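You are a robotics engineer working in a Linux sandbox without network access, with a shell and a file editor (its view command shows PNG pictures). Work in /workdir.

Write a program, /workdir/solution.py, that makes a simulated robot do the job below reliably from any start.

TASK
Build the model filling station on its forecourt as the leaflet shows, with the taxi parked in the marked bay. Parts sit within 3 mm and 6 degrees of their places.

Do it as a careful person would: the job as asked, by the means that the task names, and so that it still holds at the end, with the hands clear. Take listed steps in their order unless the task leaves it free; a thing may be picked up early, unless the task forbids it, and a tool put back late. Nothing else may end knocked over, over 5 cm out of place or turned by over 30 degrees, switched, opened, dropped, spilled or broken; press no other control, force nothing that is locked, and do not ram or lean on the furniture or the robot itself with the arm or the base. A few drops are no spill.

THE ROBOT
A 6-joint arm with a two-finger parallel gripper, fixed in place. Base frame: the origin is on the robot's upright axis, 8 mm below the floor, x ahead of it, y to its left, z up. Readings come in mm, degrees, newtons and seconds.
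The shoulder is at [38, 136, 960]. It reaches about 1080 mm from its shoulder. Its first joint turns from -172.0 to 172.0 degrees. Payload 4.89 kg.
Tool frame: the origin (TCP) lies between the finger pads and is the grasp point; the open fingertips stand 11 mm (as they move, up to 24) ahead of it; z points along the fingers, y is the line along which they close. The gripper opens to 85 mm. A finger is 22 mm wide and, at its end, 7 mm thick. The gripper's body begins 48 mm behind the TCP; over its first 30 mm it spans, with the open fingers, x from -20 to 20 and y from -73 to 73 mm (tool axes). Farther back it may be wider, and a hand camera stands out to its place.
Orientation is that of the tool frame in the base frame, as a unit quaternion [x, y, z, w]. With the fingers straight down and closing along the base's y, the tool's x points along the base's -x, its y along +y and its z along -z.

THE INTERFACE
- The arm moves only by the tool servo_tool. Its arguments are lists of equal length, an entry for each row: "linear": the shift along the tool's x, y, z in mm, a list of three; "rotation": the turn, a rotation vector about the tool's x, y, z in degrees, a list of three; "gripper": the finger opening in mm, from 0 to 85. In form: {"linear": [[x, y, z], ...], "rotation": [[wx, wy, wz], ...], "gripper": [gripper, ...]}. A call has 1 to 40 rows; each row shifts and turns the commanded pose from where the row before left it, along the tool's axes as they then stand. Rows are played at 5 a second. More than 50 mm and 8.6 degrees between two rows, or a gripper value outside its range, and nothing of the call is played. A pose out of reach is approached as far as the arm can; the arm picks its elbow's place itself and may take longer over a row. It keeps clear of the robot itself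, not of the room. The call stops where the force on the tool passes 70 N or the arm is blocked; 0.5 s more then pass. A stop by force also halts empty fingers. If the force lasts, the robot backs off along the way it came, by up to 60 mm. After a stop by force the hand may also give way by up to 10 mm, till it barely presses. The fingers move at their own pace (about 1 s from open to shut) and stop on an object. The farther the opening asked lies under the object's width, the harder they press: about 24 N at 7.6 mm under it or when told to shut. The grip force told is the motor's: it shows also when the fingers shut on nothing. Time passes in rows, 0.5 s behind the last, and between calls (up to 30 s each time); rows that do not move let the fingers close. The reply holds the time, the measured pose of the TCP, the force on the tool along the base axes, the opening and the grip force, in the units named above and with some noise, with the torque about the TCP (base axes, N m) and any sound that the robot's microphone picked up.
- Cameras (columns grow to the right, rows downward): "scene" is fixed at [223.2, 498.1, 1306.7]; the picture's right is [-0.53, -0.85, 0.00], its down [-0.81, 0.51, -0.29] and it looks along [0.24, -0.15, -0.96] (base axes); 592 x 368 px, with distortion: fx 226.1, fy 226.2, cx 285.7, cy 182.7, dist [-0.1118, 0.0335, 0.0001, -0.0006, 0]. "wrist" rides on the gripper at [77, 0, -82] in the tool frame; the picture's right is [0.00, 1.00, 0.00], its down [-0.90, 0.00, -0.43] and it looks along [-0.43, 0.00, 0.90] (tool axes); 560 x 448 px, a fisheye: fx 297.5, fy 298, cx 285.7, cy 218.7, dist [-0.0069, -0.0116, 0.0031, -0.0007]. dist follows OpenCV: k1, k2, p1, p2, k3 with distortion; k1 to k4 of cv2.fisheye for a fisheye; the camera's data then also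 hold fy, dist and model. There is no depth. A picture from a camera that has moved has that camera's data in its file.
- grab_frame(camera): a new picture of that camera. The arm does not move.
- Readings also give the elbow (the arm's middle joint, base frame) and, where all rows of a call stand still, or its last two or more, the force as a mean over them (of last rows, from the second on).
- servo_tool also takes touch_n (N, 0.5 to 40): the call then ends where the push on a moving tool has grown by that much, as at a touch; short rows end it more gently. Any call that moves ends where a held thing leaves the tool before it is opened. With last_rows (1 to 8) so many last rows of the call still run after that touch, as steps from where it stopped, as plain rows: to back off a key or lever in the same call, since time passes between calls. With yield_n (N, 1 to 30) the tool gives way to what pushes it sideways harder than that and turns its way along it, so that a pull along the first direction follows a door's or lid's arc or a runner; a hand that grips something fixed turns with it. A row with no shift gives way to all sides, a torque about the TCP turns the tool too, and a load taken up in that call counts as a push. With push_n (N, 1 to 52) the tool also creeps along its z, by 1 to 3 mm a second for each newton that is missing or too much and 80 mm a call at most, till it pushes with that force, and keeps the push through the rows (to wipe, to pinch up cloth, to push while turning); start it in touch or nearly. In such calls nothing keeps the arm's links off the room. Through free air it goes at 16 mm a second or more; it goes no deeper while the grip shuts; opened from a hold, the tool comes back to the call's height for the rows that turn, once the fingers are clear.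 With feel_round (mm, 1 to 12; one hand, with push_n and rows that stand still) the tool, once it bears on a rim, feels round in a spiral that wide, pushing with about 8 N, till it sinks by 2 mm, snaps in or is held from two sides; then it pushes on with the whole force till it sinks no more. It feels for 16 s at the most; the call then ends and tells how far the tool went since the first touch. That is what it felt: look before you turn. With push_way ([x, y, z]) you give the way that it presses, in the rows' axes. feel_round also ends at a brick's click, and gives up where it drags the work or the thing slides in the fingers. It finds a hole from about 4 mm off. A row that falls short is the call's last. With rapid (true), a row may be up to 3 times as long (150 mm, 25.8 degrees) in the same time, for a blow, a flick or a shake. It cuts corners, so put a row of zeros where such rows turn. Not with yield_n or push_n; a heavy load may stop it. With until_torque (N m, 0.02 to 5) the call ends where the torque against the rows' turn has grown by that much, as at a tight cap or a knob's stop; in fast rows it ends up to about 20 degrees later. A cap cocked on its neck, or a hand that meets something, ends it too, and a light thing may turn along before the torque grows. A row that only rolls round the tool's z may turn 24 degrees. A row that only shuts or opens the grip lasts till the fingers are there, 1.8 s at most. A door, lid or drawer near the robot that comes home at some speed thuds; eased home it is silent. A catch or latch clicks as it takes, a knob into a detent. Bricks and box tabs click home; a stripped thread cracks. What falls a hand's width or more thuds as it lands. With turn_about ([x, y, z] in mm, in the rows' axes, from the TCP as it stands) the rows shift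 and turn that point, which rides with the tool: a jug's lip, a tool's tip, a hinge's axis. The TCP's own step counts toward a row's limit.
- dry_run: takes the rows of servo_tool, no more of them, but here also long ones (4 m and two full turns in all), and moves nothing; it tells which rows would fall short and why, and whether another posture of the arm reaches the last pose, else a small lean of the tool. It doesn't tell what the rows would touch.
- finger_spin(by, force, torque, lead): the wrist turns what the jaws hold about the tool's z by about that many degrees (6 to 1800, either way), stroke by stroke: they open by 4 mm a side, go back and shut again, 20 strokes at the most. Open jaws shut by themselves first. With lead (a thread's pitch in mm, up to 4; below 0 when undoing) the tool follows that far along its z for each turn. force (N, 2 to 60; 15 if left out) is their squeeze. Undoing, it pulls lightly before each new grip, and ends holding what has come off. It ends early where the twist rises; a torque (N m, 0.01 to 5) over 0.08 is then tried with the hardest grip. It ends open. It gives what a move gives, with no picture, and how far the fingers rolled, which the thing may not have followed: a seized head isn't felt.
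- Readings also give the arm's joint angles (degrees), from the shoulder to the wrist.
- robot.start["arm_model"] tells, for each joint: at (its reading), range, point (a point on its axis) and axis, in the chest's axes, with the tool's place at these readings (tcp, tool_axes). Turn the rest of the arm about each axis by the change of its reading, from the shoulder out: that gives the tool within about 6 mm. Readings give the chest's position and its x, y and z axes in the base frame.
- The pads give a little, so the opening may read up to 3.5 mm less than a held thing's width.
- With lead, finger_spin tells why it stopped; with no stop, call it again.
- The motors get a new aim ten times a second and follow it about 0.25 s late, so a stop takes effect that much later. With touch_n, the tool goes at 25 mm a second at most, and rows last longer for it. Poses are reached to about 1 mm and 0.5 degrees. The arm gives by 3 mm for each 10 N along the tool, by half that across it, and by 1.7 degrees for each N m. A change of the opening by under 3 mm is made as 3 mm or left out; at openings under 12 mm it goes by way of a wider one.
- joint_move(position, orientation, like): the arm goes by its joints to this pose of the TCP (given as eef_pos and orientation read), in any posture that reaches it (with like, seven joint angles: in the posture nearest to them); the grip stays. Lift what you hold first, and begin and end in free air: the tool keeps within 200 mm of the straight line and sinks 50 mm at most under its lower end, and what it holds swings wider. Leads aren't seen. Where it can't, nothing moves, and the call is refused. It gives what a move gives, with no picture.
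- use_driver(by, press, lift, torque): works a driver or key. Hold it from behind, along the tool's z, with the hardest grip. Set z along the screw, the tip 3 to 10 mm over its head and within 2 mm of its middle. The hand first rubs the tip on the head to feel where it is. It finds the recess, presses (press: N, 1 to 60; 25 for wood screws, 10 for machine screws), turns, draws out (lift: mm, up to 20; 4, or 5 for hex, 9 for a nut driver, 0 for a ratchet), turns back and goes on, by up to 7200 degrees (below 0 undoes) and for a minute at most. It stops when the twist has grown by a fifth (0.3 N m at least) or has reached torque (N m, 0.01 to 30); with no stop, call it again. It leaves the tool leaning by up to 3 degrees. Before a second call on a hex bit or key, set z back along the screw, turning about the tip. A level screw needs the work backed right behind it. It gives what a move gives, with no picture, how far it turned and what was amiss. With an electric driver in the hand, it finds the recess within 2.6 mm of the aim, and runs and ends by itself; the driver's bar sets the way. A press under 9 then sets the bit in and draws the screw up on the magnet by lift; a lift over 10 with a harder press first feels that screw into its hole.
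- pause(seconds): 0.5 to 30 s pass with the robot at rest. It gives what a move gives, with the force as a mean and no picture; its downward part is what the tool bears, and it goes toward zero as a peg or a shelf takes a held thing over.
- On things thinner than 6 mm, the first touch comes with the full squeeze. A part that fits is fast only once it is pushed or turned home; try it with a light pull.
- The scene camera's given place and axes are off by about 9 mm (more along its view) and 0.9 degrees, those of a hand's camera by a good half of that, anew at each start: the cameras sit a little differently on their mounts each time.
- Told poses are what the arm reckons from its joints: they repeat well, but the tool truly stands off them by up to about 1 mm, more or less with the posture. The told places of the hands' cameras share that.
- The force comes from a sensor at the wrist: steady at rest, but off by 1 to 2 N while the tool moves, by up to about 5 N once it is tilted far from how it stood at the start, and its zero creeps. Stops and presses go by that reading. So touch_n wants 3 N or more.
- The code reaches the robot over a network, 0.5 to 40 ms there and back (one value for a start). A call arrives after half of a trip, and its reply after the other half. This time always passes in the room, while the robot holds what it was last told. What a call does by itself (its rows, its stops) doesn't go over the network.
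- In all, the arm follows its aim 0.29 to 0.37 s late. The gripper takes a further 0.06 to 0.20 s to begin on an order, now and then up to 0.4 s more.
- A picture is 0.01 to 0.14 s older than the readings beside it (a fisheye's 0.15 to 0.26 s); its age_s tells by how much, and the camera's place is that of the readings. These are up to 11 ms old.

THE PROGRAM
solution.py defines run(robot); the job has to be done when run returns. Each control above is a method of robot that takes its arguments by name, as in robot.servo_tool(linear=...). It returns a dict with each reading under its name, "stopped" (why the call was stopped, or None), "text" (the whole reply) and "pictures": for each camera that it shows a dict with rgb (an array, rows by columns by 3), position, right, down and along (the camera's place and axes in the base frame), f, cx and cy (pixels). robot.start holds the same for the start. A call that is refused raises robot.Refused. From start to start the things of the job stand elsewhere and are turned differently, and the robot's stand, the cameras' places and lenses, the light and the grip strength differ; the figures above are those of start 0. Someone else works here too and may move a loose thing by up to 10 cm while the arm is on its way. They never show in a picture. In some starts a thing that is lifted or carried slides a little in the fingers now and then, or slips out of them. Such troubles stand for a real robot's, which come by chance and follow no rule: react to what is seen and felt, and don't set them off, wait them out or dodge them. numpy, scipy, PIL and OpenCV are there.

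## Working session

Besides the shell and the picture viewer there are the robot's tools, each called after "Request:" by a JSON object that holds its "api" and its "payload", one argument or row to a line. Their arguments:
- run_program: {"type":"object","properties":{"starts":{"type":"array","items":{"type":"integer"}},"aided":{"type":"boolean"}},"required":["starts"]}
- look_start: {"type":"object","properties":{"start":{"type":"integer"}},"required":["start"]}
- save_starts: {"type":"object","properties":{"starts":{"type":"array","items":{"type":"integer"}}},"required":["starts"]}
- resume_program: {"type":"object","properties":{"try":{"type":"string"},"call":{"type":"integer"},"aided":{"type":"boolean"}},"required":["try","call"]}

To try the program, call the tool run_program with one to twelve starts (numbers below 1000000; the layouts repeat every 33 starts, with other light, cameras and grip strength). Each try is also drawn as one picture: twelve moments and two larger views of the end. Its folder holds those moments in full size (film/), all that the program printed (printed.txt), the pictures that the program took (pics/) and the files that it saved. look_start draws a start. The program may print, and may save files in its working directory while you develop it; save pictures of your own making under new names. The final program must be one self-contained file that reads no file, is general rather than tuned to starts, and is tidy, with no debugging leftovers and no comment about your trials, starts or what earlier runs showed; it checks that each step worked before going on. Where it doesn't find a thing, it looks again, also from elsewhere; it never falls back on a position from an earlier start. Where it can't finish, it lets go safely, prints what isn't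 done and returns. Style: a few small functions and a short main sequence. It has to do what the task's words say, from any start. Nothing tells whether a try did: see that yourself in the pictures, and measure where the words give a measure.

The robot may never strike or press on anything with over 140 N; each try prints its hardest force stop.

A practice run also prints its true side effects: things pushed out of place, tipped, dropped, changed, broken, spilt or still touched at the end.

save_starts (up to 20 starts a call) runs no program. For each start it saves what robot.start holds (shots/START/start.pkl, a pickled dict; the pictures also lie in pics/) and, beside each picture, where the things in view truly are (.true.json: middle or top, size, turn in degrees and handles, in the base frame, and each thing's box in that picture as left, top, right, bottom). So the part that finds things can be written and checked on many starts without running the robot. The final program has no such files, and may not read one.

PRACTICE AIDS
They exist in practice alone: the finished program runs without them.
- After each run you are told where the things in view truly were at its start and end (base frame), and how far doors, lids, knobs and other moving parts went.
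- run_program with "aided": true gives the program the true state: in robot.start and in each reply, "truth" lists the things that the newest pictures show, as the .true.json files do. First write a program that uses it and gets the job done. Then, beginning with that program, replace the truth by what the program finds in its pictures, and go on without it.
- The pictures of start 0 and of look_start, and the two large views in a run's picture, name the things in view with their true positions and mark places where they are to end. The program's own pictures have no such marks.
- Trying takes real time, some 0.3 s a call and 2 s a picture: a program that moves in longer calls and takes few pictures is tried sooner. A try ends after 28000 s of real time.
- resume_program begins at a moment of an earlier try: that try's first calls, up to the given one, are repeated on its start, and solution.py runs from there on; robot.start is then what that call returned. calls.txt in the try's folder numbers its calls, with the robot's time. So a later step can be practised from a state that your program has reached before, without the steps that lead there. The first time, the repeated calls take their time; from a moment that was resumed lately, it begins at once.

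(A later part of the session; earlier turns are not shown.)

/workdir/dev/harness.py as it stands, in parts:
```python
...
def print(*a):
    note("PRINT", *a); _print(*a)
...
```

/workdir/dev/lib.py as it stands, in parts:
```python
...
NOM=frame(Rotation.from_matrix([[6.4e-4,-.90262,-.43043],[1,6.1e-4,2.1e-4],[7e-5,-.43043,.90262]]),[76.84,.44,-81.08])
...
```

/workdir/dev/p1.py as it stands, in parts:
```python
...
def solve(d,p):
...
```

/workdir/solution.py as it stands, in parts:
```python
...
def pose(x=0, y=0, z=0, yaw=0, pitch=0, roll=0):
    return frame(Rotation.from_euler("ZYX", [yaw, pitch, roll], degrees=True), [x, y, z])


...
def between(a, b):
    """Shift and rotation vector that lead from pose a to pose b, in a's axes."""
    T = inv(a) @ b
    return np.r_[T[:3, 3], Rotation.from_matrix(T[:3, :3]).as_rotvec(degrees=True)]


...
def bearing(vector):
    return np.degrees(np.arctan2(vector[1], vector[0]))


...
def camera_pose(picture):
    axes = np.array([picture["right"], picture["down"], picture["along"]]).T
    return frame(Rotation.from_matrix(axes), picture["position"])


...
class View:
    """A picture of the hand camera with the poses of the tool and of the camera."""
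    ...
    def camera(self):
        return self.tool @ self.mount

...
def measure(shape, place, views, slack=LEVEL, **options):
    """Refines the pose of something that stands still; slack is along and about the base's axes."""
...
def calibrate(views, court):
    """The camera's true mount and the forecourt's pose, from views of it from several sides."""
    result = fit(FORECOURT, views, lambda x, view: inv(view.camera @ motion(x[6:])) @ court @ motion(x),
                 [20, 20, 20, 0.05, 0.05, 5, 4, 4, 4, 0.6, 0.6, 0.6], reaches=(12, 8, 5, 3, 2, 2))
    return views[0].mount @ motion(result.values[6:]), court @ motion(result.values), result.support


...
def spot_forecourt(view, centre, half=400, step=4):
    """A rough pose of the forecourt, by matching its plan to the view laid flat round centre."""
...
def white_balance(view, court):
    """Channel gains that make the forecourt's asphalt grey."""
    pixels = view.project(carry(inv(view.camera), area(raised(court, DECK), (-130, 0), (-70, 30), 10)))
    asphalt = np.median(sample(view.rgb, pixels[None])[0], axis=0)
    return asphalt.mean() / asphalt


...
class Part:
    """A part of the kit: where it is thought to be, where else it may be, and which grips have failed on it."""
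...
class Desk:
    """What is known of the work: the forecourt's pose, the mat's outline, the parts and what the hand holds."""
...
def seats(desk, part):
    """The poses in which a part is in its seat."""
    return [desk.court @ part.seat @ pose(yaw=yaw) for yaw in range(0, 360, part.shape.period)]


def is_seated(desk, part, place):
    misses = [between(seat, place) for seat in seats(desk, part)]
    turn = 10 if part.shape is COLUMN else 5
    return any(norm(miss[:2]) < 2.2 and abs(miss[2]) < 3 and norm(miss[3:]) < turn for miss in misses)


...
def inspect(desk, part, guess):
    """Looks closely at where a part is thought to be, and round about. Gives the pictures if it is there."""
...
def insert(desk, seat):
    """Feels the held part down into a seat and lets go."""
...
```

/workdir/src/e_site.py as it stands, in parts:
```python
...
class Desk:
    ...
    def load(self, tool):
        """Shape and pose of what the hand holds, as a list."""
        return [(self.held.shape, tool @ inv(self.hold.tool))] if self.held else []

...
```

View /workdir/dev/sheet_shop.png

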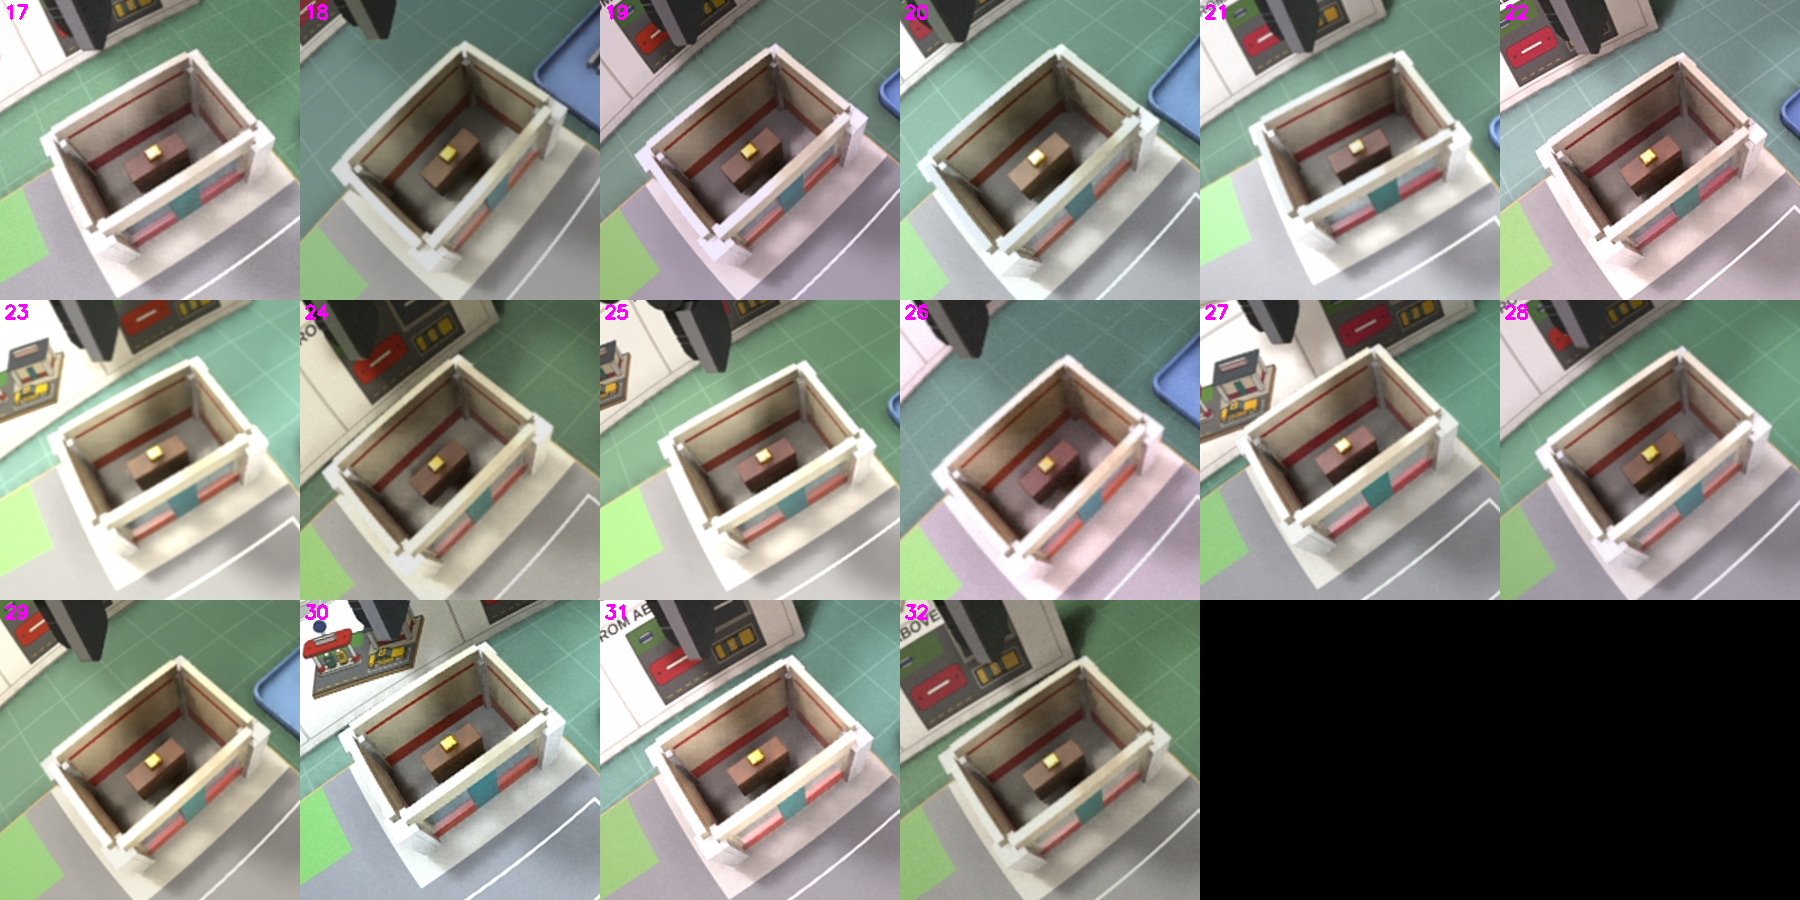

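View /workdir/dev/sheet_pumps.png

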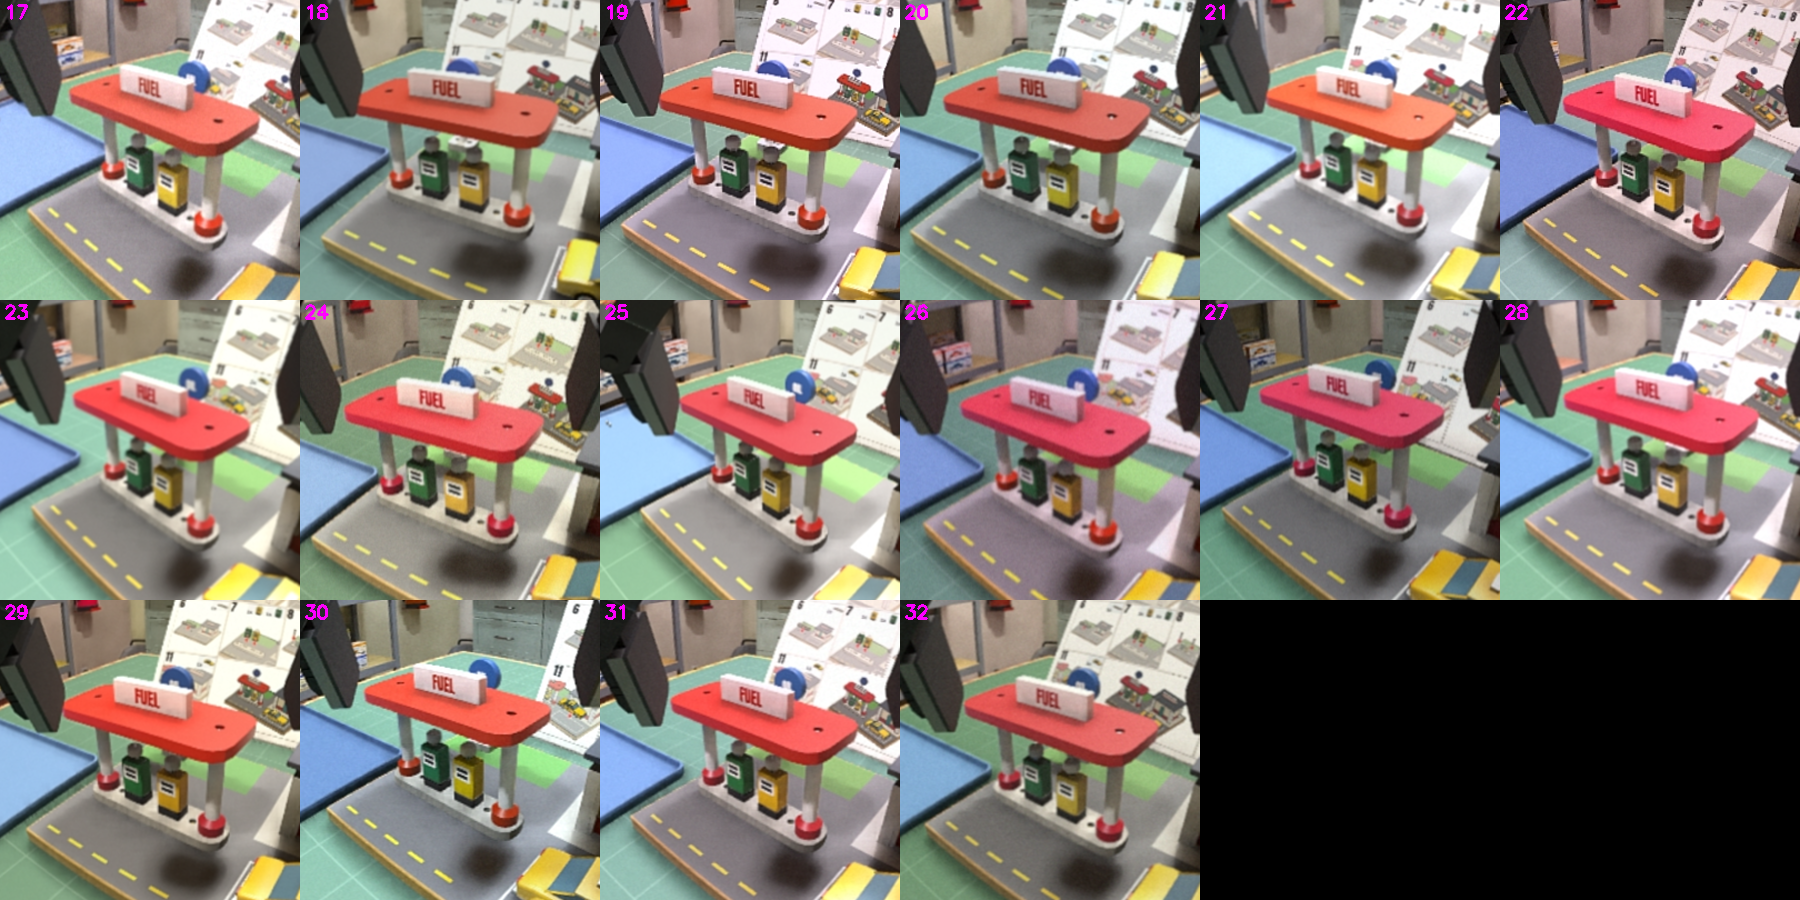

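```bash
cd /workdir/dev && cat > looks.py <<'EOF'
import glob, json, sys, numpy as np
np.set_printoptions(suppress=True, precision=0)
for run in sys.argv[1:]:
    fs = sorted(glob.glob(f'/workdir/runs/{run}/pics/*_wrist.json'), key=lambda f: int(f.split('/')[-1].split('_')[0]))[1:]
    P = [json.load(open(f)) for f in fs]
    def meet(i):
        d = [np.array(p['along']) for p in P[i:i+2]]; o = [np.array(p['position']) for p in P[i:i+2]]
        A = [np.eye(3) - np.outer(x, x) for x in d]
        if d[0] @ d[1] > .999: return None
        m = np.linalg.solve(A[0] + A[1], A[0] @ o[0] + A[1] @ o[1])
        return m if np.linalg.norm(A[0] @ (m - o[0])) < 3 and abs(np.linalg.norm(m-o[0]) - np.linalg.norm(m-o[1])) < 45 else None
    sign, roof = meet(len(P)-2), meet(len(P)-14)
    a = np.arctan2(*(roof-sign)[1::-1]) - np.arctan2(-20, 188)
    M = np.array([[np.cos(a), np.sin(a), 0], [-np.sin(a), np.cos(a), 0], [0,0,1]])
    print(run, '; '.join(f"{i}/{fs[i][-14:-11]} {M @ (meet(i) - roof) + [78, 48, 87]}" for i in range(len(P)-1) if meet(i) is not None))
EOF
python3 looks.py 025_start18 026_start26 026_start29 025_start25
```

```text
025_start18 2/011 [ 0.  2. 20.]; 3/014 [ 1.  1. 20.]; 4/018 [-1.  1. 22.]; 16/070 [ 302. -151.   22.]; 21/100 [ 78. -12.  31.]; 23/107 [ 230. -103.   34.]; 28/137 [ 77. -48.  49.]; 30/144 [232. -44.  35.]; 35/172 [78. 13. 49.]; 37/179 [ 197. -183.   35.]; 42/208 [ 30. -17.  48.]; 44/215 [ 257. -185.   35.]; 49/242 [126. -19.  49.]; 51/248 [359. -78.  21.]; 56/275 [ 78. -18.  89.]; 59/291 [-277.  -94.   14.]; 64/320 [-72. -21.  23.]; 66/326 [-257. -187.   30.]; 71/352 [-90. -21.  51.]; 73/358 [-338. -183.   31.]; 78/383 [-55. -22.  51.]; 80/390 [-418. -178.   47.]; 81/393 [-419. -179.   44.]; 85/416 [-123.  -21.   67.]; 86/419 [-338.  198. -467.];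 87/422 [-412.  -92.   46.]; 88/426 [-414.  -93.   41.]; 92/449 [-21. -23.  66.]; 94/455 [-274.  -12.   18.]; 99/481 [-73. -22. 112.]; 101/487 [-255.  116.   49.]; 106/508 [-114.   60.   82.]; 107/535 [-111.   67.   64.]; 109/541 [ 340. -250.   21.]; 114/569 [ 73. -55.  35.]; 116/575 [78. 47. 87.]; 118/582 [-90. -23.  52.]; 119/585 [-71. -58.  78.]; 120/588 [-56. -23.  51.]; 122/594 [-124.  -21.   65.]; 123/597 [ -69. -116.  141.]; 124/600 [-21. -22.  66.]; 126/606 [-73. -22. 113.]; 128/612 [-111.   67.   65.]; 130/619 [-123.  -20.   65.]; 132/625 [77. 47. 88.]; 134/631 [-90. -22.  50.]; 135/634 [-71. -57.  78.]; 136/637 [-55. -22.  50.]; 138/643 [-124.  -21.   65.]; 139/646 [ -69. -116.  140.]; 140/649 [-22. -22.  66.]; 142/656 [-73. -22. 113.]; 144/662 [-110.   68.   63.]; 146/668 [-123.  -20.   66.]; 148/674 [77. 47. 88.]; 150/680 [-89. -21.  50.]; 151/683 [-71. -56.  77.]; 152/686 [-55. -22.  50.]; 154/693 [-124.  -21.   65.]; 155/696 [ -69. -115.  140.]; 156/699 [-22. -22.  66.]; 158/705 [-73. -23. 114.]; 160/711 [-110.   68.   63.]; 162/717 [-123.  -20.   66.]; 164/723 [-72. -22. 113.]; 167/741 [-123.  -21.   66.]; 169/747 [  -2. -217.   14.]; 174/775 [-72. -22. 113.]; 176/781 [78. 48. 87.]; 178/787 [-89. -22.  51.]; 179/790 [-71. -56.  77.]; 180/793 [-56. -22.  50.]; 182/799 [-124.  -21.   66.]; 183/802 [ -69. -115.  141.]; 184/805 [-22. -22.  67.]; 186/812 [-73. -22. 112.]; 188/818 [-110.   68.   64.]
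026_start26 2/011 [ 2. -3. 15.]; 3/015 [ 1. -4. 16.]; 4/018 [ 2. -4. 15.]; 16/071 [ 269. -227.   19.]; 21/099 [79. 15. 30.]; 23/106 [248. -76.  33.]; 28/136 [ 79. -20.  47.]; 30/143 [248. -17.  34.]; 35/171 [79. 42. 45.]; 37/178 [ 217. -155.   33.]; 42/205 [30. 12. 45.]; 44/212 [ 278. -155.   33.]; 49/273 [127.  11.  47.]; 50/276 [ 214. -125.  329.]; 51/279 [376. -45.  18.]; 56/307 [80. 11. 86.]; 59/323 [-274. -139.    9.]; 64/348 [-72. -22.  24.]; 66/355 [-255. -230.   29.]; 71/380 [-89. -22.  49.]; 73/386 [-336. -226.   28.]; 78/413 [-55. -22.  48.]; 80/420 [-414. -223.   44.]; 81/423 [-416. -223.   40.]; 85/448 [-122.  -22.   65.]; 87/454 [-410. -137.   44.]; 88/457 [-409. -138.   42.]; 92/484 [-21. -21.  64.]; 94/490 [-258.   54.   14.]; 99/515 [-71. -22. 112.]; 101/521 [-376.   79.   45.]; 105/538 [-112.   60.   81.]; 106/546 [-109.   68.   63.]; 108/552 [ 385. -238.   22.]; 111/564 [ 384. -239.   22.]; 116/591 [ 75. -54.  32.]; 118/598 [78. 48. 87.]; 120/604 [-89. -22.  49.]; 121/607 [-61. -53.  75.]; 122/610 [-55. -23.  50.]; 124/616 [-123.  -23.   65.]; 126/622 [-21. -21.  64.]; 127/625 [-52.  20.  28.]; 128/628 [-71. -23. 111.]; 130/635 [-110.   68.   61.]
026_start29 5/022 [ 2. -0. 10.]; 17/075 [ 349. -278.   17.]; 20/089 [ 349. -277.   16.]; 25/118 [78. 18. 31.]; 27/125 [239. -69.  36.]; 32/153 [ 78. -17.  48.]; 34/160 [239.  -9.  36.]; 39/189 [78. 44. 49.]; 41/196 [ 211. -149.   36.]; 46/225 [29. 14. 48.]; 48/232 [ 270. -148.   35.]; 53/260 [126.  14.  48.]; 55/266 [367. -38.  19.]; 60/292 [77. 14. 87.]; 63/308 [-264. -118.   13.]; 66/317 [-266. -118.   11.]; 68/324 [-325.  -92.   12.]; 73/349 [-72. -23.  25.]; 75/356 [-239. -208.   32.]; 80/383 [-89. -22.  51.]; 82/389 [-320. -208.   32.]; 87/415 [-55. -23.  51.]; 89/421 [-400. -123.   46.]; 90/424 [-401. -124.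   41.]; 94/448 [-123.  -22.   65.]; 96/454 [-399. -209.   45.]; 97/458 [-400. -210.   42.]; 101/481 [-21. -22.  65.]; 103/487 [-269.  -35.   18.]; 108/517 [-72. -22. 113.]; 110/523 [-275.  115.   48.]; 114/542 [-113.   64.   75.]; 115/553 [-110.   68.   63.]; 117/560 [ 355. -210.   21.]; 122/585 [ 74. -54.  33.]; 124/592 [78. 48. 87.]; 126/598 [-89. -22.  50.]; 127/601 [-66. -54.  76.]; 128/604 [-56. -21.  49.]; 130/610 [-123.  -21.   65.]; 132/616 [-21. -23.  67.]; 133/619 [-48.  19.  31.]; 134/622 [-72. -22. 112.]; 136/629 [-110.   68.   63.]
025_start25 4/018 [27.  8.  2.]; 16/067 [ 387. -164.   19.]; 21/109 [79. 43. 30.]; 23/116 [255. -46.  35.]; 28/147 [78.  8. 47.]; 30/154 [253.  13.  34.]; 35/182 [79. 69. 48.]; 37/189 [ 227. -129.   33.]; 42/216 [31. 37. 48.]; 44/223 [ 289. -125.   35.]; 49/251 [127.  38.  47.]; 51/257 [381. -12.  21.]; 56/283 [79. 39. 88.]; 59/299 [-256. -128.   11.]; 64/337 [-71. -22.  25.]; 66/344 [-232. -218.   30.]; 71/371 [-89. -22.  50.]; 73/377 [-312. -217.   29.]; 78/407 [-54. -21.  48.]; 80/413 [-393. -215.   44.]; 81/416 [-394. -215.   39.]; 85/442 [-122.  -22.   66.]; 87/449 [-391. -130.   45.]; 88/452 [-393. -130.   40.]; 92/475 [-21. -22.  66.]; 94/481 [-295.  -60.   16.]; 99/507 [-71. -22. 112.]; 101/513 [-237.   62.   46.]; 102/516 [-227.   56.   69.]; 105/531 [-111.   67.   67.]; 106/539 [-110.   69.   63.]; 108/546 [ 329. -180.   23.]; 113/570 [ 74. -55.  34.]; 115/577 [78. 48. 87.]; 117/583 [-89. -22.  50.]; 119/589 [-55. -20.  49.]; 121/595 [-123.  -21.   65.]; 123/601 [-21. -21.  65.]; 124/604 [-57.  21.  28.]; 125/607 [-72. -22. 112.]; 127/614 [-109.   68.   63.]
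```

View /workdir/runs/025_start18/film.png

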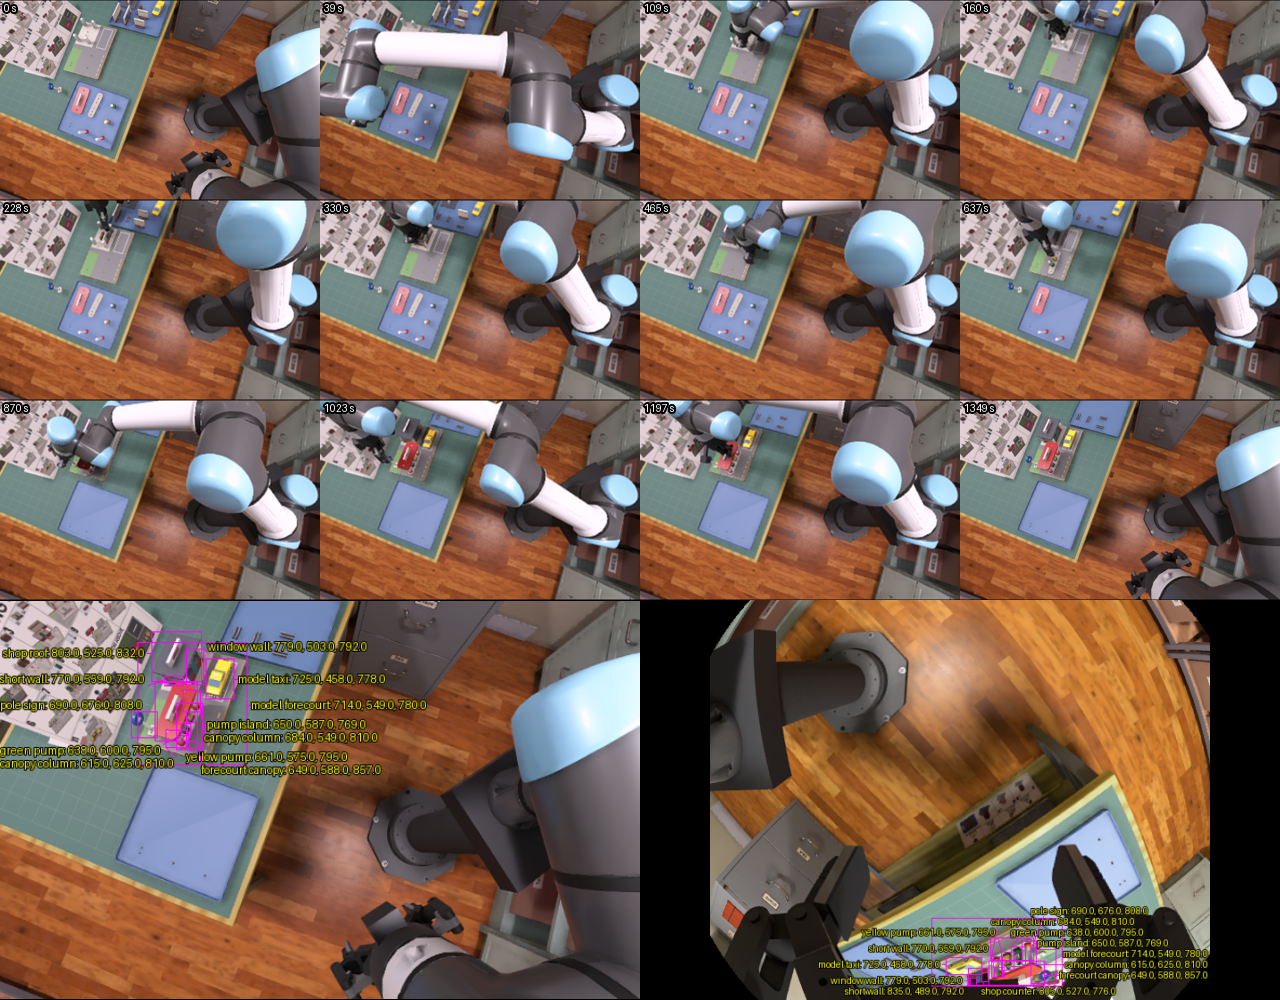

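```bash
cd /workdir/dev && nproc && cat > rev.py <<'EOF'
"""replays the review's measurements on the pictures of finished tries"""
import glob, json, sys, cv2, numpy as np, pickle
from multiprocessing import Pool
sys.dont_write_bytecode = True
sys.path.insert(0, '/workdir')
import solution as S
from lib import NOM
from numpy.linalg import inv, norm
np.set_printoptions(suppress=True, precision=1, linewidth=200)
def view(f):
    p = json.load(open(f[:-4] + '.json')); p['rgb'] = np.ascontiguousarray(cv2.imread(f)[:, :, ::-1])
    return S.View(p, S.camera_pose(p) @ inv(NOM), 85, NOM, np.ones(3))
def meet(a, b):
    A = [np.eye(3) - np.outer(v.camera[:3, 2], v.camera[:3, 2]) for v in (a, b)]
    return np.linalg.solve(A[0] + A[1], A[0] @ a.camera[:3, 3] + A[1] @ b.camera[:3, 3])
def setup(run):
    fs = sorted(glob.glob(f'/workdir/runs/{run}/pics/*_wrist.png'), key=lambda f: int(f.split('/')[-1].split('_')[0]))[1:]
    V = [view(f) for f in fs]
    for k in range(3):
        c = V[k].camera; point = c[:3, 3] + c[:3, 2] * (740 - c[2, 3]) / c[2, 2]
        court, sup = S.measure(S.FORECOURT, S.spot_forecourt(V[k], point), [V[k]], [20, 20, 20, .01, .01, 5], reaches=(10, 6, 4, 2))
        if sup > .6: break
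    mount, court, sup = S.calibrate(V[k+1:k+6], court)
    gains = S.white_balance(V[k+5], court)
    sign, roof = meet(*V[-2:]), meet(*V[-14:-12])
    for v in V: v.mount, v.gains = mount, gains
    yaw = S.bearing(roof - sign) - S.bearing([188, -20])
    guess = S.pose(*roof[:2], court[2, 3], yaw) @ S.pose(-78, -48)
    screens = [(sh, guess @ seat) for _, sh, seat, *_ in S.LEAFLET]
    court, sup = S.measure(S.FORECOURT, guess, V[-14:-12] + V[-4:-2], [5, 5, .3, .001, .001, 2], screens=screens, reaches=(8, 5, 3, 2))
    return V, court
def job(run):
    V, court = setup(run)
    desk = S.Desk.__new__(S.Desk); desk.parts = [S.Part(*e) for e in S.LEAFLET]; desk.court = desk.origin = court
    desk.held = None; desk.mat = np.zeros((0, 3))
    for p in desk.parts: p.fitted, p.place = True, court @ p.seat
    out = []
    for first in ([116, 132, 148, 176] if run == '025_start18' else [len(V) - 14]):
        for n, p in enumerate([p for p in desk.parts if p.shape in S.WOBBLY]):
            pair = V[first + 2*n:first + 2*n + 2]; it = iter(pair * 3)
            desk.look = lambda *a: next(it)
            ok = S.inspect(desk, p, court @ p.seat)
            miss = min((S.between(s, p.place) for s in S.seats(desk, p)), key=lambda m: norm(m[3:]))
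            out.append((run, p.name, bool(ok), S.is_seated(desk, p, p.place), miss, np.degrees(np.arccos(pair[0].camera[:3, 2] @ pair[1].camera[:3, 2]))))
            p.place = court @ p.seat
    return out
if __name__ == '__main__':
    runs = sorted(d.split('/')[-1] for pat in sys.argv[1:] for d in glob.glob('/workdir/runs/' + pat))
    R = sum(Pool(4).map(job, runs), []); pickle.dump(R, open('rev.pkl', 'wb'))
    for name in dict.fromkeys(r[1] for r in R):
        M = np.array([r[4] for r in R if r[1] == name and r[2]])
        print(name, len(M), 'mean', M.mean(0), 'sd', M.std(0), 'max lateral', np.sort(norm(M[:, :2], axis=1))[-5:], 'z', np.sort(abs(M[:, 2]))[-3:], 'turn', np.sort(norm(M[:, 3:], axis=1))[-4:])
    for r in R:
        if not (r[2] and r[3]) or norm(r[4][:2]) > 1.5: print(*r)
EOF
OMP_NUM_THREADS=1 OPENBLAS_NUM_THREADS=1 python3 rev.py '025_*' '026_*' '024_*' '023_*'
```

```text
2
Still running in the background as job /tmp/bash_jobs.1000/58162c6044b4 (pid 8501).
```

```bash
cat /tmp/bash_jobs.1000/58162c6044b4/stdout /tmp/bash_jobs.1000/58162c6044b4/stderr
```

```text
2
roof 43 mean [ 57.8  14.1 -31.5  -0.3  -0.5   9.7] sd [54.4 52.  29.7  1.4  3.5 20.6] max lateral [138.5 163.4 165.8 178.1 186.5] z [63.  67.1 76.2] turn [29.6 34.7 63.2 63.3]
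green pump 44 mean [ -7.4 -14.8  -0.7   2.9   0.6  11.5] sd [21.6 15.7  5.5 17.5  4.2 13.9] max lateral [ 36.7  37.8  39.2  40.3 147.1] z [ 8.4  8.7 31.2] turn [ 28.3  29.   30.6 121.8]
yellow pump 42 mean [ -0.9 -11.9   7.7  13.9   2.7  11.7] sd [ 5.7 23.9 20.2 38.4  7.2 12.4] max lateral [41.7 42.9 43.5 43.9 45.2] z [59.7 73.5 76.8] turn [121.1 121.2 121.2 121.4]
left column 44 mean [10.  -2.6  0.1  2.3  2.4  0.6] sd [20.4 15.4  0.9 13.8 14.3  4.1] max lateral [ 19.7  19.8  21.2  21.8 163.3] z [1.4 1.9 3.3] turn [ 7.   8.2 93.6 95.6]
right column 41 mean [  3.7 -11.6   3.3  23.1  19.6   0. ] sd [37.6 34.1 12.9 38.4 33.3  4.4] max lateral [ 87.7  89.  104.9 106.6 107.5] z [17.9 18.9 74.7] turn [ 93.7  93.7  93.7 123.2]
canopy 39 mean [  1.8 -12.8  -0.7  -0.    0.1  12.7] sd [ 5.4 14.1  0.3  0.1  0.2 13. ] max lateral [33.3 34.8 35.  36.8 36.9] z [1.1 1.3 1.3] turn [27.1 27.5 27.6 28.1]
pole sign 44 mean [16.5 -3.3  1.6  0.1  0.6 12.9] sd [16.3  5.9  7.8  0.6  3.7 13.6] max lateral [31.8 32.1 32.2 32.3 72.4] z [ 0.8  1.  52.4] turn [27.4 27.8 28.  30.2]
023_start210 roof True False [104.9  58.2 -60.7  -0.   -0.   24.8] 37.32021605505705
023_start210 green pump True False [ -8.  -28.4  -1.9   0.   -0.   24.3] 40.85715214643044
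023_start210 yellow pump True False [ -4.8 -39.3   0.7  -0.2   0.2  25.5] 40.59627120013011
023_start210 left column True False [15.7 -7.  -1.3  0.   0.  -3.3] 40.386650027237565
023_start210 right column False True [-0.  0. -0. -0.  0. -0.] 40.963852185711055
023_start210 canopy True False [ -6.4 -32.7  -0.4  -0.    0.   24.7] 37.881438256007264
023_start210 pole sign True False [28.  -8.1  0.5 -0.   0.  25. ] 37.32225206195897
023_start211 roof True False [112.1  63.3 -59.3  -0.   -0.   25. ] 37.725488582505314
023_start211 green pump True False [ -5.7 -32.6  -6.    0.   -0.   22.7] 40.413759134605534
023_start211 yellow pump True False [ -4.5 -39.   -0.1  -0.1   0.7  24.7] 40.369583076969015
023_start211 left column True False [13.9 -6.2 -1.1  0.   0.  -6.4] 40.63683867759866
023_start211 right column True False [ 54.1  24.4 -10.   -0.   -0.   -6.1] 40.06855684679677
023_start211 canopy True False [  6.3 -26.5  -0.3  -0.3   0.2  24.8] 37.72519032353824
023_start211 pole sign True False [28.8 -7.3  0.6 -0.   0.  24.5] 37.77803039751353
023_start212 roof True False [100.8  52.8 -57.4  -0.   -0.   25.2] 37.78772772024045
023_start212 green pump True False [ -6.3 -32.   -1.3   0.   -0.   24.6] 40.36624285370755
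023_start212 yellow pump True False [ 12.2  15.2  59.7 118.8  18.9  10.9] 40.507835438567966
023_start212 left column True False [19.2 -4.6 -1.1  0.   0.  -5. ] 40.41454914411427
023_start212 right column True False [-61.3 -88.3  -0.1  12.7  92.7   1.8] 40.37186749501924
023_start212 canopy False True [ 0. -0.  0. -0.  0.  0.] 37.558222106345845
023_start212 pole sign True False [ 29.7 -12.2   0.3   0.    0.   24.4] 37.99676141635973
023_start213 roof True False [ 109.6 -121.2  -63.    -0.    -0.    25.4] 37.67848392846172
023_start213 green pump True False [ -9.1 -29.2  -5.3   4.3  -0.8  23.2] 40.74233266173286
023_start213 yellow pump True False [  7.7  17.7  59.6 118.4  21.8  12.6] 40.42119909697623
023_start213 left column True False [15.5 -9.4 -1.9  0.   0.  -2.1] 40.831156699263666
023_start213 right column False True [ 0. -0.  0.  0.  0.  0.] 40.16906719581272
023_start213 canopy True False [ 10.2 -22.5  -1.   -0.   -0.   25.1] 37.921323641999244
023_start213 pole sign True False [25.8 -7.6  0.   0.   0.  24.7] 37.50560051808816
023_start234 roof True False [114.3  61.3 -55.8  -0.    0.   27.2] 37.80486709255873
023_start234 green pump True False [ -6.3 -29.1  -1.9   0.   -0.   25.1] 40.642077391046506
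023_start234 yellow pump True False [ -3.9 -41.5   0.3  -0.5   0.2  26.4] 40.530662956743086
023_start234 left column True False [14.8 -9.7 -1.2  0.   0.   0.2] 40.663697206376725
023_start234 right column True False [-41.3 -33.9   3.4  82.1  12.8   3.8] 40.315416538637805
023_start234 canopy True False [ -5.1 -34.6  -0.8  -0.    0.   25.6] 37.45258584860785
023_start234 pole sign True False [30.2 -8.5  0.5 -0.   0.  25.7] 37.329359678677484
023_start237 roof True False [ 93.7  59.1 -46.4  -0.   -0.   28.2] 38.3196943927978
023_start237 green pump True False [ -8.5 -20.7  -0.5  -0.   -0.   29. ] 40.60824354599656
023_start237 yellow pump True False [ -4.7 -35.7   0.9  -0.4   0.4  28.8] 40.597207479570955
023_start237 left column True False [  6.7 -10.7  -0.2   0.    0.   -6.2] 40.44549252791574
023_start237 right column True False [-56.9 -60.1  10.2   0.7  21.9   2.5] 40.464714547229164
023_start237 canopy True False [  7.4 -20.4  -0.6  -0.    0.   28.1] 37.960445357843916
023_start237 pole sign True False [31.5  0.8  0.3  0.   0.  27.8] 37.82931304622966
023_start238 roof True False [109.6  62.9 -60.8  -0.   -0.   26.7] 37.39345080099502
023_start238 green pump True False [ -6.6 -30.1  -5.3   0.   -0.   23.4] 40.2777891396211
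023_start238 yellow pump True False [ -4.5 -38.    0.4  -0.2   0.4  25.5] 40.36522122439478
023_start238 left column True False [13.1 -7.7 -1.3  0.   0.   6.5] 40.43952589436264
023_start238 right column True False [-53.5 -90.2  -1.9  11.9  92.8   2.6] 40.497768748876766
023_start238 canopy True False [  4.2 -25.8  -1.3  -0.5   0.   26.5] 37.359143839076474
023_start238 pole sign True False [30.1 -3.7  0.3 -0.  -0.  26.6] 37.555644299971455
023_start239 roof True False [ 131.7 -119.9  -76.2    0.     0.    26.3] 36.95069794523866
023_start239 green pump True False [-14.9 -19.7  31.2 117.5  27.9  16.1] 40.232444690957685
023_start239 yellow pump True False [ -7.5 -41.    0.5  -0.    0.   26.3] 40.35106401243212
023_start239 left column True False [  1.5 -18.8   3.3   8.1  95.1   4.5] 40.58982536863523
023_start239 right column False True [-0. -0.  0. -0.  0. -0.] 40.204531627063396
023_start239 canopy True False [  5.9 -26.6   0.2   0.1   0.1  24.8] 37.17320910330798
023_start239 pole sign True False [24.8 -9.5  0.8  0.  -0.  24.8] 37.29746419698033
023_start241 roof True False [ 137.7 -125.8  -67.1   -8.4    6.5   19.3] 38.06207869105832
023_start241 green pump True False [ -5.9 -33.9  -2.7   0.   -0.   25.2] 40.30450276936523
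023_start241 yellow pump True False [ -4.1 -43.3   0.9   0.   -0.   23.1] 40.7655531806406
023_start241 left column True False [19.2 -4.8 -0.3  0.   0.   3.7] 40.556612953135925
023_start241 right column True False [ -1.6 -56.1   1.7  91.7  18.5   3.6] 40.506908709651235
023_start241 canopy True False [ -5.9 -36.3  -0.4  -0.   -0.   24.3] 38.063694030618336
023_start241 pole sign True False [ 27.9 -12.4   0.6  -0.    0.   24.3] 37.899630117944035
023_start242 roof True False [109.6  59.9 -60.9  -0.   -0.   27.1] 37.44136785308974
023_start242 green pump True False [ -5.3 -37.4  -8.4   0.   -0.   30.6] 40.06935910646091
023_start242 yellow pump True False [ -1.7  35.8  73.5 118.   24.4  14.1] 40.223884739036926
023_start242 left column True False [ 12.8 -12.7  -0.4   0.    0.   -5. ] 40.52953728059751
023_start242 right column True False [ -3.5 -50.4   6.8  91.9  17.8   3. ] 40.19220281719351
023_start242 canopy True False [ -7.1 -34.1  -0.7  -0.    0.   27.1] 37.19615160768581
023_start242 pole sign True False [29.1 -6.7  0.5 -0.   0.  27.2] 37.897405110407014
023_start243 roof True False [101.6  60.6 -53.5  -0.   -0.   27.8] 37.68769643979471
023_start243 green pump True False [ -8.  -23.2  -1.2   0.   -0.   25.5] 40.31927284465371
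023_start243 yellow pump True False [ -4.2 -37.1   0.7  -0.8  -0.2  28.2] 40.29279870693999
023_start243 left column True False [  8.8 -10.4   0.3  -0.    0.    1.5] 40.28916676950579
023_start243 right column True False [ 69.8 -32.5  17.9  91.5  19.5   4.7] 40.684880881338906
023_start243 canopy True False [ 12.3 -20.1  -1.   -0.   -0.   27.5] 37.54743393981044
023_start243 pole sign True False [31.4 -1.   0.2 -0.   0.  28. ] 37.56651342328506
023_start246 roof True False [103.9  55.4 -52.8  -0.    0.   25.5] 37.41438433580159
023_start246 green pump True False [ -6.  -38.8  -8.7   5.5   0.   17.9] 40.45408696215079
023_start246 yellow pump True False [ -3.2 -43.8   0.4  -0.    0.   25.4] 40.221658012188186
023_start246 left column True False [17.5 -5.8 -0.4  0.   0.   6.5] 40.4578111913014
023_start246 right column True False [ 60.7  27.5 -11.3   0.    0.   -2.6] 40.135710410331576
023_start246 canopy False True [ 0.  0.  0.  0.  0. -0.] 37.49620766600667
023_start246 pole sign True False [ 30.4 -10.6   0.1  -0.    0.   25. ] 37.22204969621352
024_start264 roof True False [100.9  58.4 -61.9  -0.   -0.   27.8] 36.926754583510814
024_start264 green pump True False [ -8.1 -25.   -1.9   0.   -0.   28.3] 40.01785970670103
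024_start264 yellow pump True False [ -5.6 -37.1   0.8   0.   -0.   26.8] 39.96510565195286
024_start264 left column True False [  8.7 -10.9  -0.   -0.   -0.   -4.7] 40.25484889527359
024_start264 right column True False [64.1 59.8  1.5 10.2 93.   4.2] 40.14698325912032
024_start264 canopy True False [  8.6 -21.   -0.7  -0.    0.   27.6] 37.00307959245391
024_start264 pole sign True False [29.9 -1.2  1.   0.   0.  27.4] 36.74283917542763
024_start265 roof True False [ 98.1  55.7 -52.8  -0.    0.   25. ] 37.34094221155237
024_start265 green pump True False [ -8.1 -28.9   0.3   0.   -0.   21.4] 40.143033546060416
024_start265 yellow pump False True [-0. -0.  0. -0. -0.  0.] 40.488478554631435
024_start265 left column True False [18.5 -6.  -0.9 -0.  -0.  -5.3] 40.12249158885708
024_start265 right column True False [ -2.8 -55.7   1.2  91.7  18.8   4. ] 40.27074879035414
024_start265 canopy True False [ -6.9 -36.3  -0.9  -0.    0.   24.8] 37.37764430378907
024_start265 pole sign True False [ 26.6 -12.4   0.3   0.    0.   24.6] 37.75730840254307
024_start266 roof True False [102.2  64.1 -43.8  -3.4 -19.8  28.3] 37.446668187090154
024_start266 green pump True False [-10.2 -19.6   0.5   0.5   0.1  24.7] 40.28896010302193
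024_start266 yellow pump True False [ -6.2 -34.9   1.1  -0.5   0.1  25.4] 40.571728905753794
024_start266 left column True False [  7.8 -12.2   0.8   0.    0.    3.4] 40.48603773635021
024_start266 right column True False [67.3 58.3  2.9  9.7 93.1  4.7] 40.78222764964643
024_start266 canopy True False [ 10.  -19.2  -0.9  -0.   -0.   26.7] 37.57625041941786
024_start266 pole sign True False [28.2 -1.2  0.5  0.   0.  25.6] 37.66919364263801
024_start268 roof True False [110.6  63.9 -61.   -0.   -0.   25.6] 37.62179468146934
024_start268 green pump True False [ -9.2 -25.9  -0.9   0.   -0.   20.6] 40.52830826172732
024_start268 yellow pump True False [ -5.6 -37.7   0.6  -0.4  -0.   25.3] 40.64148599467193
024_start268 left column True False [11.  -9.3  0.3 -0.  -0.   7. ] 40.33164110814726
024_start268 right column True False [ 60.4  10.6 -12.3   0.    0.   -5.8] 40.80286039351024
024_start268 canopy True False [ 10.9 -21.1  -0.1  -0.   -0.   25.8] 37.9746404499378
024_start268 pole sign True False [27.8 -5.2  0.5 -0.   0.  25.6] 37.436430119973416
024_start269 roof True False [103.3  38.5 -56.   -0.   -0.  -63.3] 38.187738143260546
024_start269 green pump True False [ -7.8 -27.1  -2.2   0.   -0.   24.8] 40.89571710689566
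024_start269 yellow pump True False [ -5.5 -38.3   0.6   1.1   0.5  24.8] 40.20080686994464
024_start269 left column True False [11.6 -8.9  0.3 -0.  -0.   7. ] 40.865674257024054
024_start269 right column True False [ 69.9 -34.6  17.9  92.1  16.2   1.5] 41.105350752508706
024_start269 canopy True False [ -6.1 -31.6  -0.6  -0.    0.   26.7] 37.98367622214169
024_start269 pole sign True False [29.3 -5.3  0.6 -0.   0.  26.6] 37.6769456864869
024_start272 roof True False [ 107.5 -126.2  -61.3   -0.     0.    23.3] 38.01209494943854
024_start272 green pump True False [ -5.6 -39.9  -6.9   0.   -0.   21.5] 40.47488177379209
024_start272 yellow pump True False [ -5.3 -44.9   0.8  -0.5   0.8  22.6] 40.68880186428294
024_start272 left column True False [21.3 -4.3 -0.3  0.   0.   3. ] 40.66574090857015
024_start272 right column True False [-68.8   9.8  74.7 122.9   8.3   2.7] 40.858189892365615
024_start272 canopy False True [-0.  0.  0. -0. -0.  0.] 38.355195871904975
024_start272 pole sign True False [ 26.1 -15.8   0.3  -0.    0.   23.4] 37.691291327510555
024_start273 roof True False [ 96.3  49.7 -61.1  -0.    0.   26.3] 38.2243953424224
024_start273 green pump True False [ -6.7 -28.9   0.6   0.   -0.   24.3] 40.78456944940039
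024_start273 yellow pump True False [ 3.  42.8  0.9 -2.9 -1.7 26.4] 40.75646803686017
024_start273 left column True False [16.6 -5.2  0.1 -0.  -0.   5.2] 40.76809610905071
024_start273 right column True False [ 35.6 -40.3   4.6   1.8  82.4  -3.3] 40.88243173786808
024_start273 canopy False True [-0.  0.  0. -0. -0.  0.] 38.24900248802145
024_start273 pole sign True False [ 29.8 -11.2   0.6   0.    0.   25.2] 38.11999827647837
024_start275 roof True False [109.9  59.7 -62.3  -0.   -0.   24.6] 37.33688528210539
024_start275 green pump True False [ -8.6 -35.7  -4.3   0.   -0.   23.9] 40.18313794116896
024_start275 yellow pump True False [ -2.2  33.7  76.8 118.3  22.8  13.2] 40.51676140004625
024_start275 left column True False [ 15.9 -14.    1.4   1.9  -4.8  -6.5] 40.09983068318009
024_start275 right column True False [62.5 38.6 -8.2 19.7 -4.7  0.7] 40.449065591070365
024_start275 canopy True False [ 11.1 -27.8  -1.3  -0.5   0.9  23.8] 37.085379071536096
024_start275 pole sign True False [ 24.6 -12.2   0.7  -0.    0.   23.9] 37.89258951552895
024_start277 roof True False [103.7  37.4 -61.   -0.   -0.  -63.2] 37.89307256611472
024_start277 green pump True False [ -4.4 -32.5  -6.    0.   -0.   25.1] 40.42789479986838
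024_start277 yellow pump True False [ 26.2 -21.7  34.1 118.3  22.9  13.2] 40.687172762935724
024_start277 left column True False [13.5 -6.3 -0.9  0.   0.   6.4] 40.53585169207927
024_start277 right column True False [-55.7 -90.9  -1.   11.8  92.8   2.7] 40.56617243505868
024_start277 canopy True False [  8.4 -26.8  -0.5  -0.    0.4  26.4] 38.01296099977611
024_start277 pole sign True False [31.8 -5.4  0.3 -0.  -0.  26.8] 37.73048758007896
024_start278 roof True False [119.4  70.1 -57.9   0.2  -9.6  28. ] 37.42022758415268
024_start278 green pump True False [-10.9 -28.3  -3.3   0.   -0.   24.8] 40.52510230056693
024_start278 yellow pump True False [ -9.3 -37.8   0.4  -0.8  -0.8  25.3] 40.40126781786002
024_start278 left column True False [ 11.9 -13.5   0.7   0.    0.   -5. ] 40.48682167245126
024_start278 right column True False [ 39.4 -29.6   5.   19.8  91.5  -5. ] 40.69814872430291
024_start278 canopy True False [  6.9 -21.    0.    0.    0.   26.4] 37.55164405744624
024_start278 pole sign True False [25.  -3.9  0.1  0.   0.  26.4] 37.818754586156395
024_start301 roof False True [ 0. -0.  0.  0.  0. -0.] 37.39564951708506
024_start301 green pump True False [-146.3   15.3    0.4   -0.8   -0.1  -28.2] 40.383958885022246
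024_start301 yellow pump False True [ 0. -0.  0.  0.  0. -0.] 40.56606997543159
024_start301 left column True False [134.8  92.3   1.3  92.3  15.1   0.4] 40.54737108756305
024_start301 right column True False [-42.8 -19.1   4.1  91.8  18.2   3.4] 40.74949258276008
024_start301 canopy False True [ 0. -0.  0.  0.  0. -0.] 37.56504289037151
024_start301 pole sign True False [ 69.8  19.1  52.4   3.7  24.8 -16.9] 37.233208403457446
024_start302 roof True False [104.   59.4 -59.6  -0.   -0.   27. ] 37.759260913092994
024_start302 green pump True False [ -8.2 -24.7  -0.9   0.   -0.   25.1] 40.24076355497805
024_start302 yellow pump True False [ -4.5 -38.6   0.3   0.    0.   27.8] 40.682383870864655
024_start302 left column True False [  9.6 -10.2   0.8  -0.   -0.   -1. ] 40.66260730941266
024_start302 right column True False [-42.6 -19.3  18.9  91.9  17.4   2.6] 40.434617905845215
024_start302 canopy True False [  9.5 -23.4  -0.9  -0.4   1.1  26.6] 37.82879137235208
024_start302 pole sign True False [30.1 -3.6  0.8 -0.   0.  27.2] 37.21932829596326
025_start19 roof True True [ 0.2  1.9 -0.9  0.   0.   0.2] 37.81428214433884
```

```bash
cd /workdir/dev && cat > rev2.py <<'EOF'
from rev import *
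R = [r for r in pickle.load(open('rev.pkl', 'rb')) if r[0][:3] in ('025', '026')]
for name in dict.fromkeys(r[1] for r in R):
    M = np.array([r[4] for r in R if r[1] == name and r[2]])
    print(name, len(M), 'mean', M.mean(0), 'sd', M.std(0), 'lateral', np.sort(norm(M[:, :2], axis=1))[-4:], 'z', np.sort(abs(M[:, 2]))[-2:], 'turn', np.sort(norm(M[:, 3:], axis=1))[-5:])
for r in R:
    if r[0] == '025_start18' and 'column' in r[1]: print(*r)
EOF
python3 rev2.py
```

```text
roof 20 mean [ 0.1  0.4 -0.   0.  -0.  -0.1] sd [0.3 0.6 0.3 0.  0.  0.2] lateral [1.1 1.1 1.1 1.9] z [0.5 0.9] turn [0.3 0.3 0.4 0.4 0.7]
green pump 20 mean [-0.   0.2  0.3  0.  -0.  -0.9] sd [0.3 0.3 0.4 0.  0.  1.1] lateral [0.6 0.7 0.7 0.8] z [0.8 1. ] turn [1.8 2.2 2.3 2.5 3.2]
yellow pump 20 mean [-0.1  0.1  0.4  0.  -0.  -0.6] sd [0.3 0.4 0.4 0.  0.  0.9] lateral [0.8 0.9 0.9 1.1] z [1.  1.2] turn [1.4 1.7 1.8 2.4 2.4]
left column 20 mean [ 0.1  0.1  0.4 -0.   0.   1.2] sd [0.4 0.4 0.3 0.  0.  2.7] lateral [0.7 0.8 0.8 0.8] z [0.7 1. ] turn [4.2 4.3 4.3 5.  5.1]
right column 20 mean [-0.1 -0.1  0.5  0.  -0.  -1.2] sd [0.3 0.3 0.4 0.  0.  5. ] lateral [0.6 0.7 0.7 0.8] z [1.1 1.2] turn [6.5 6.5 6.5 6.7 6.8]
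canopy 20 mean [-0.1  0.3 -0.7  0.  -0.   0. ] sd [0.3 0.3 0.1 0.  0.  0.2] lateral [0.7 0.8 0.8 0.9] z [0.9 1.1] turn [0.2 0.2 0.2 0.3 0.4]
pole sign 20 mean [ 0.   0.1  0.4 -0.  -0.  -0.3] sd [0.2 0.3 0.3 0.  0.  0.4] lateral [0.5 0.6 0.7 1. ] z [0.8 0.8] turn [0.6 0.6 0.7 0.7 1. ]
025_start18 left column True True [ 0.4  0.6  0.7 -0.  -0.   5.1] 40.29731866860752
025_start18 right column True True [ 0.2 -0.4  1.1 -0.  -0.  -6.2] 40.51640049325228
025_start18 left column True True [ 0.4  0.8  0.3 -0.  -0.   0.1] 40.357332376808856
025_start18 right column True True [ 0.3 -0.5  0.8 -0.   0.  -4.7] 40.28569913704485
025_start18 left column True True [ 0.6  0.4  0.7 -0.  -0.  -0.9] 40.35525427716709
025_start18 right column True True [ 0.4 -0.7  1.   0.   0.  -4.3] 40.56966312489306
025_start18 left column True True [ 0.5  0.5  0.7 -0.  -0.   4.3] 40.27252179766281
025_start18 right column True True [ 0.3 -0.4  1.   0.  -0.  -2.8] 40.48556104068291
```

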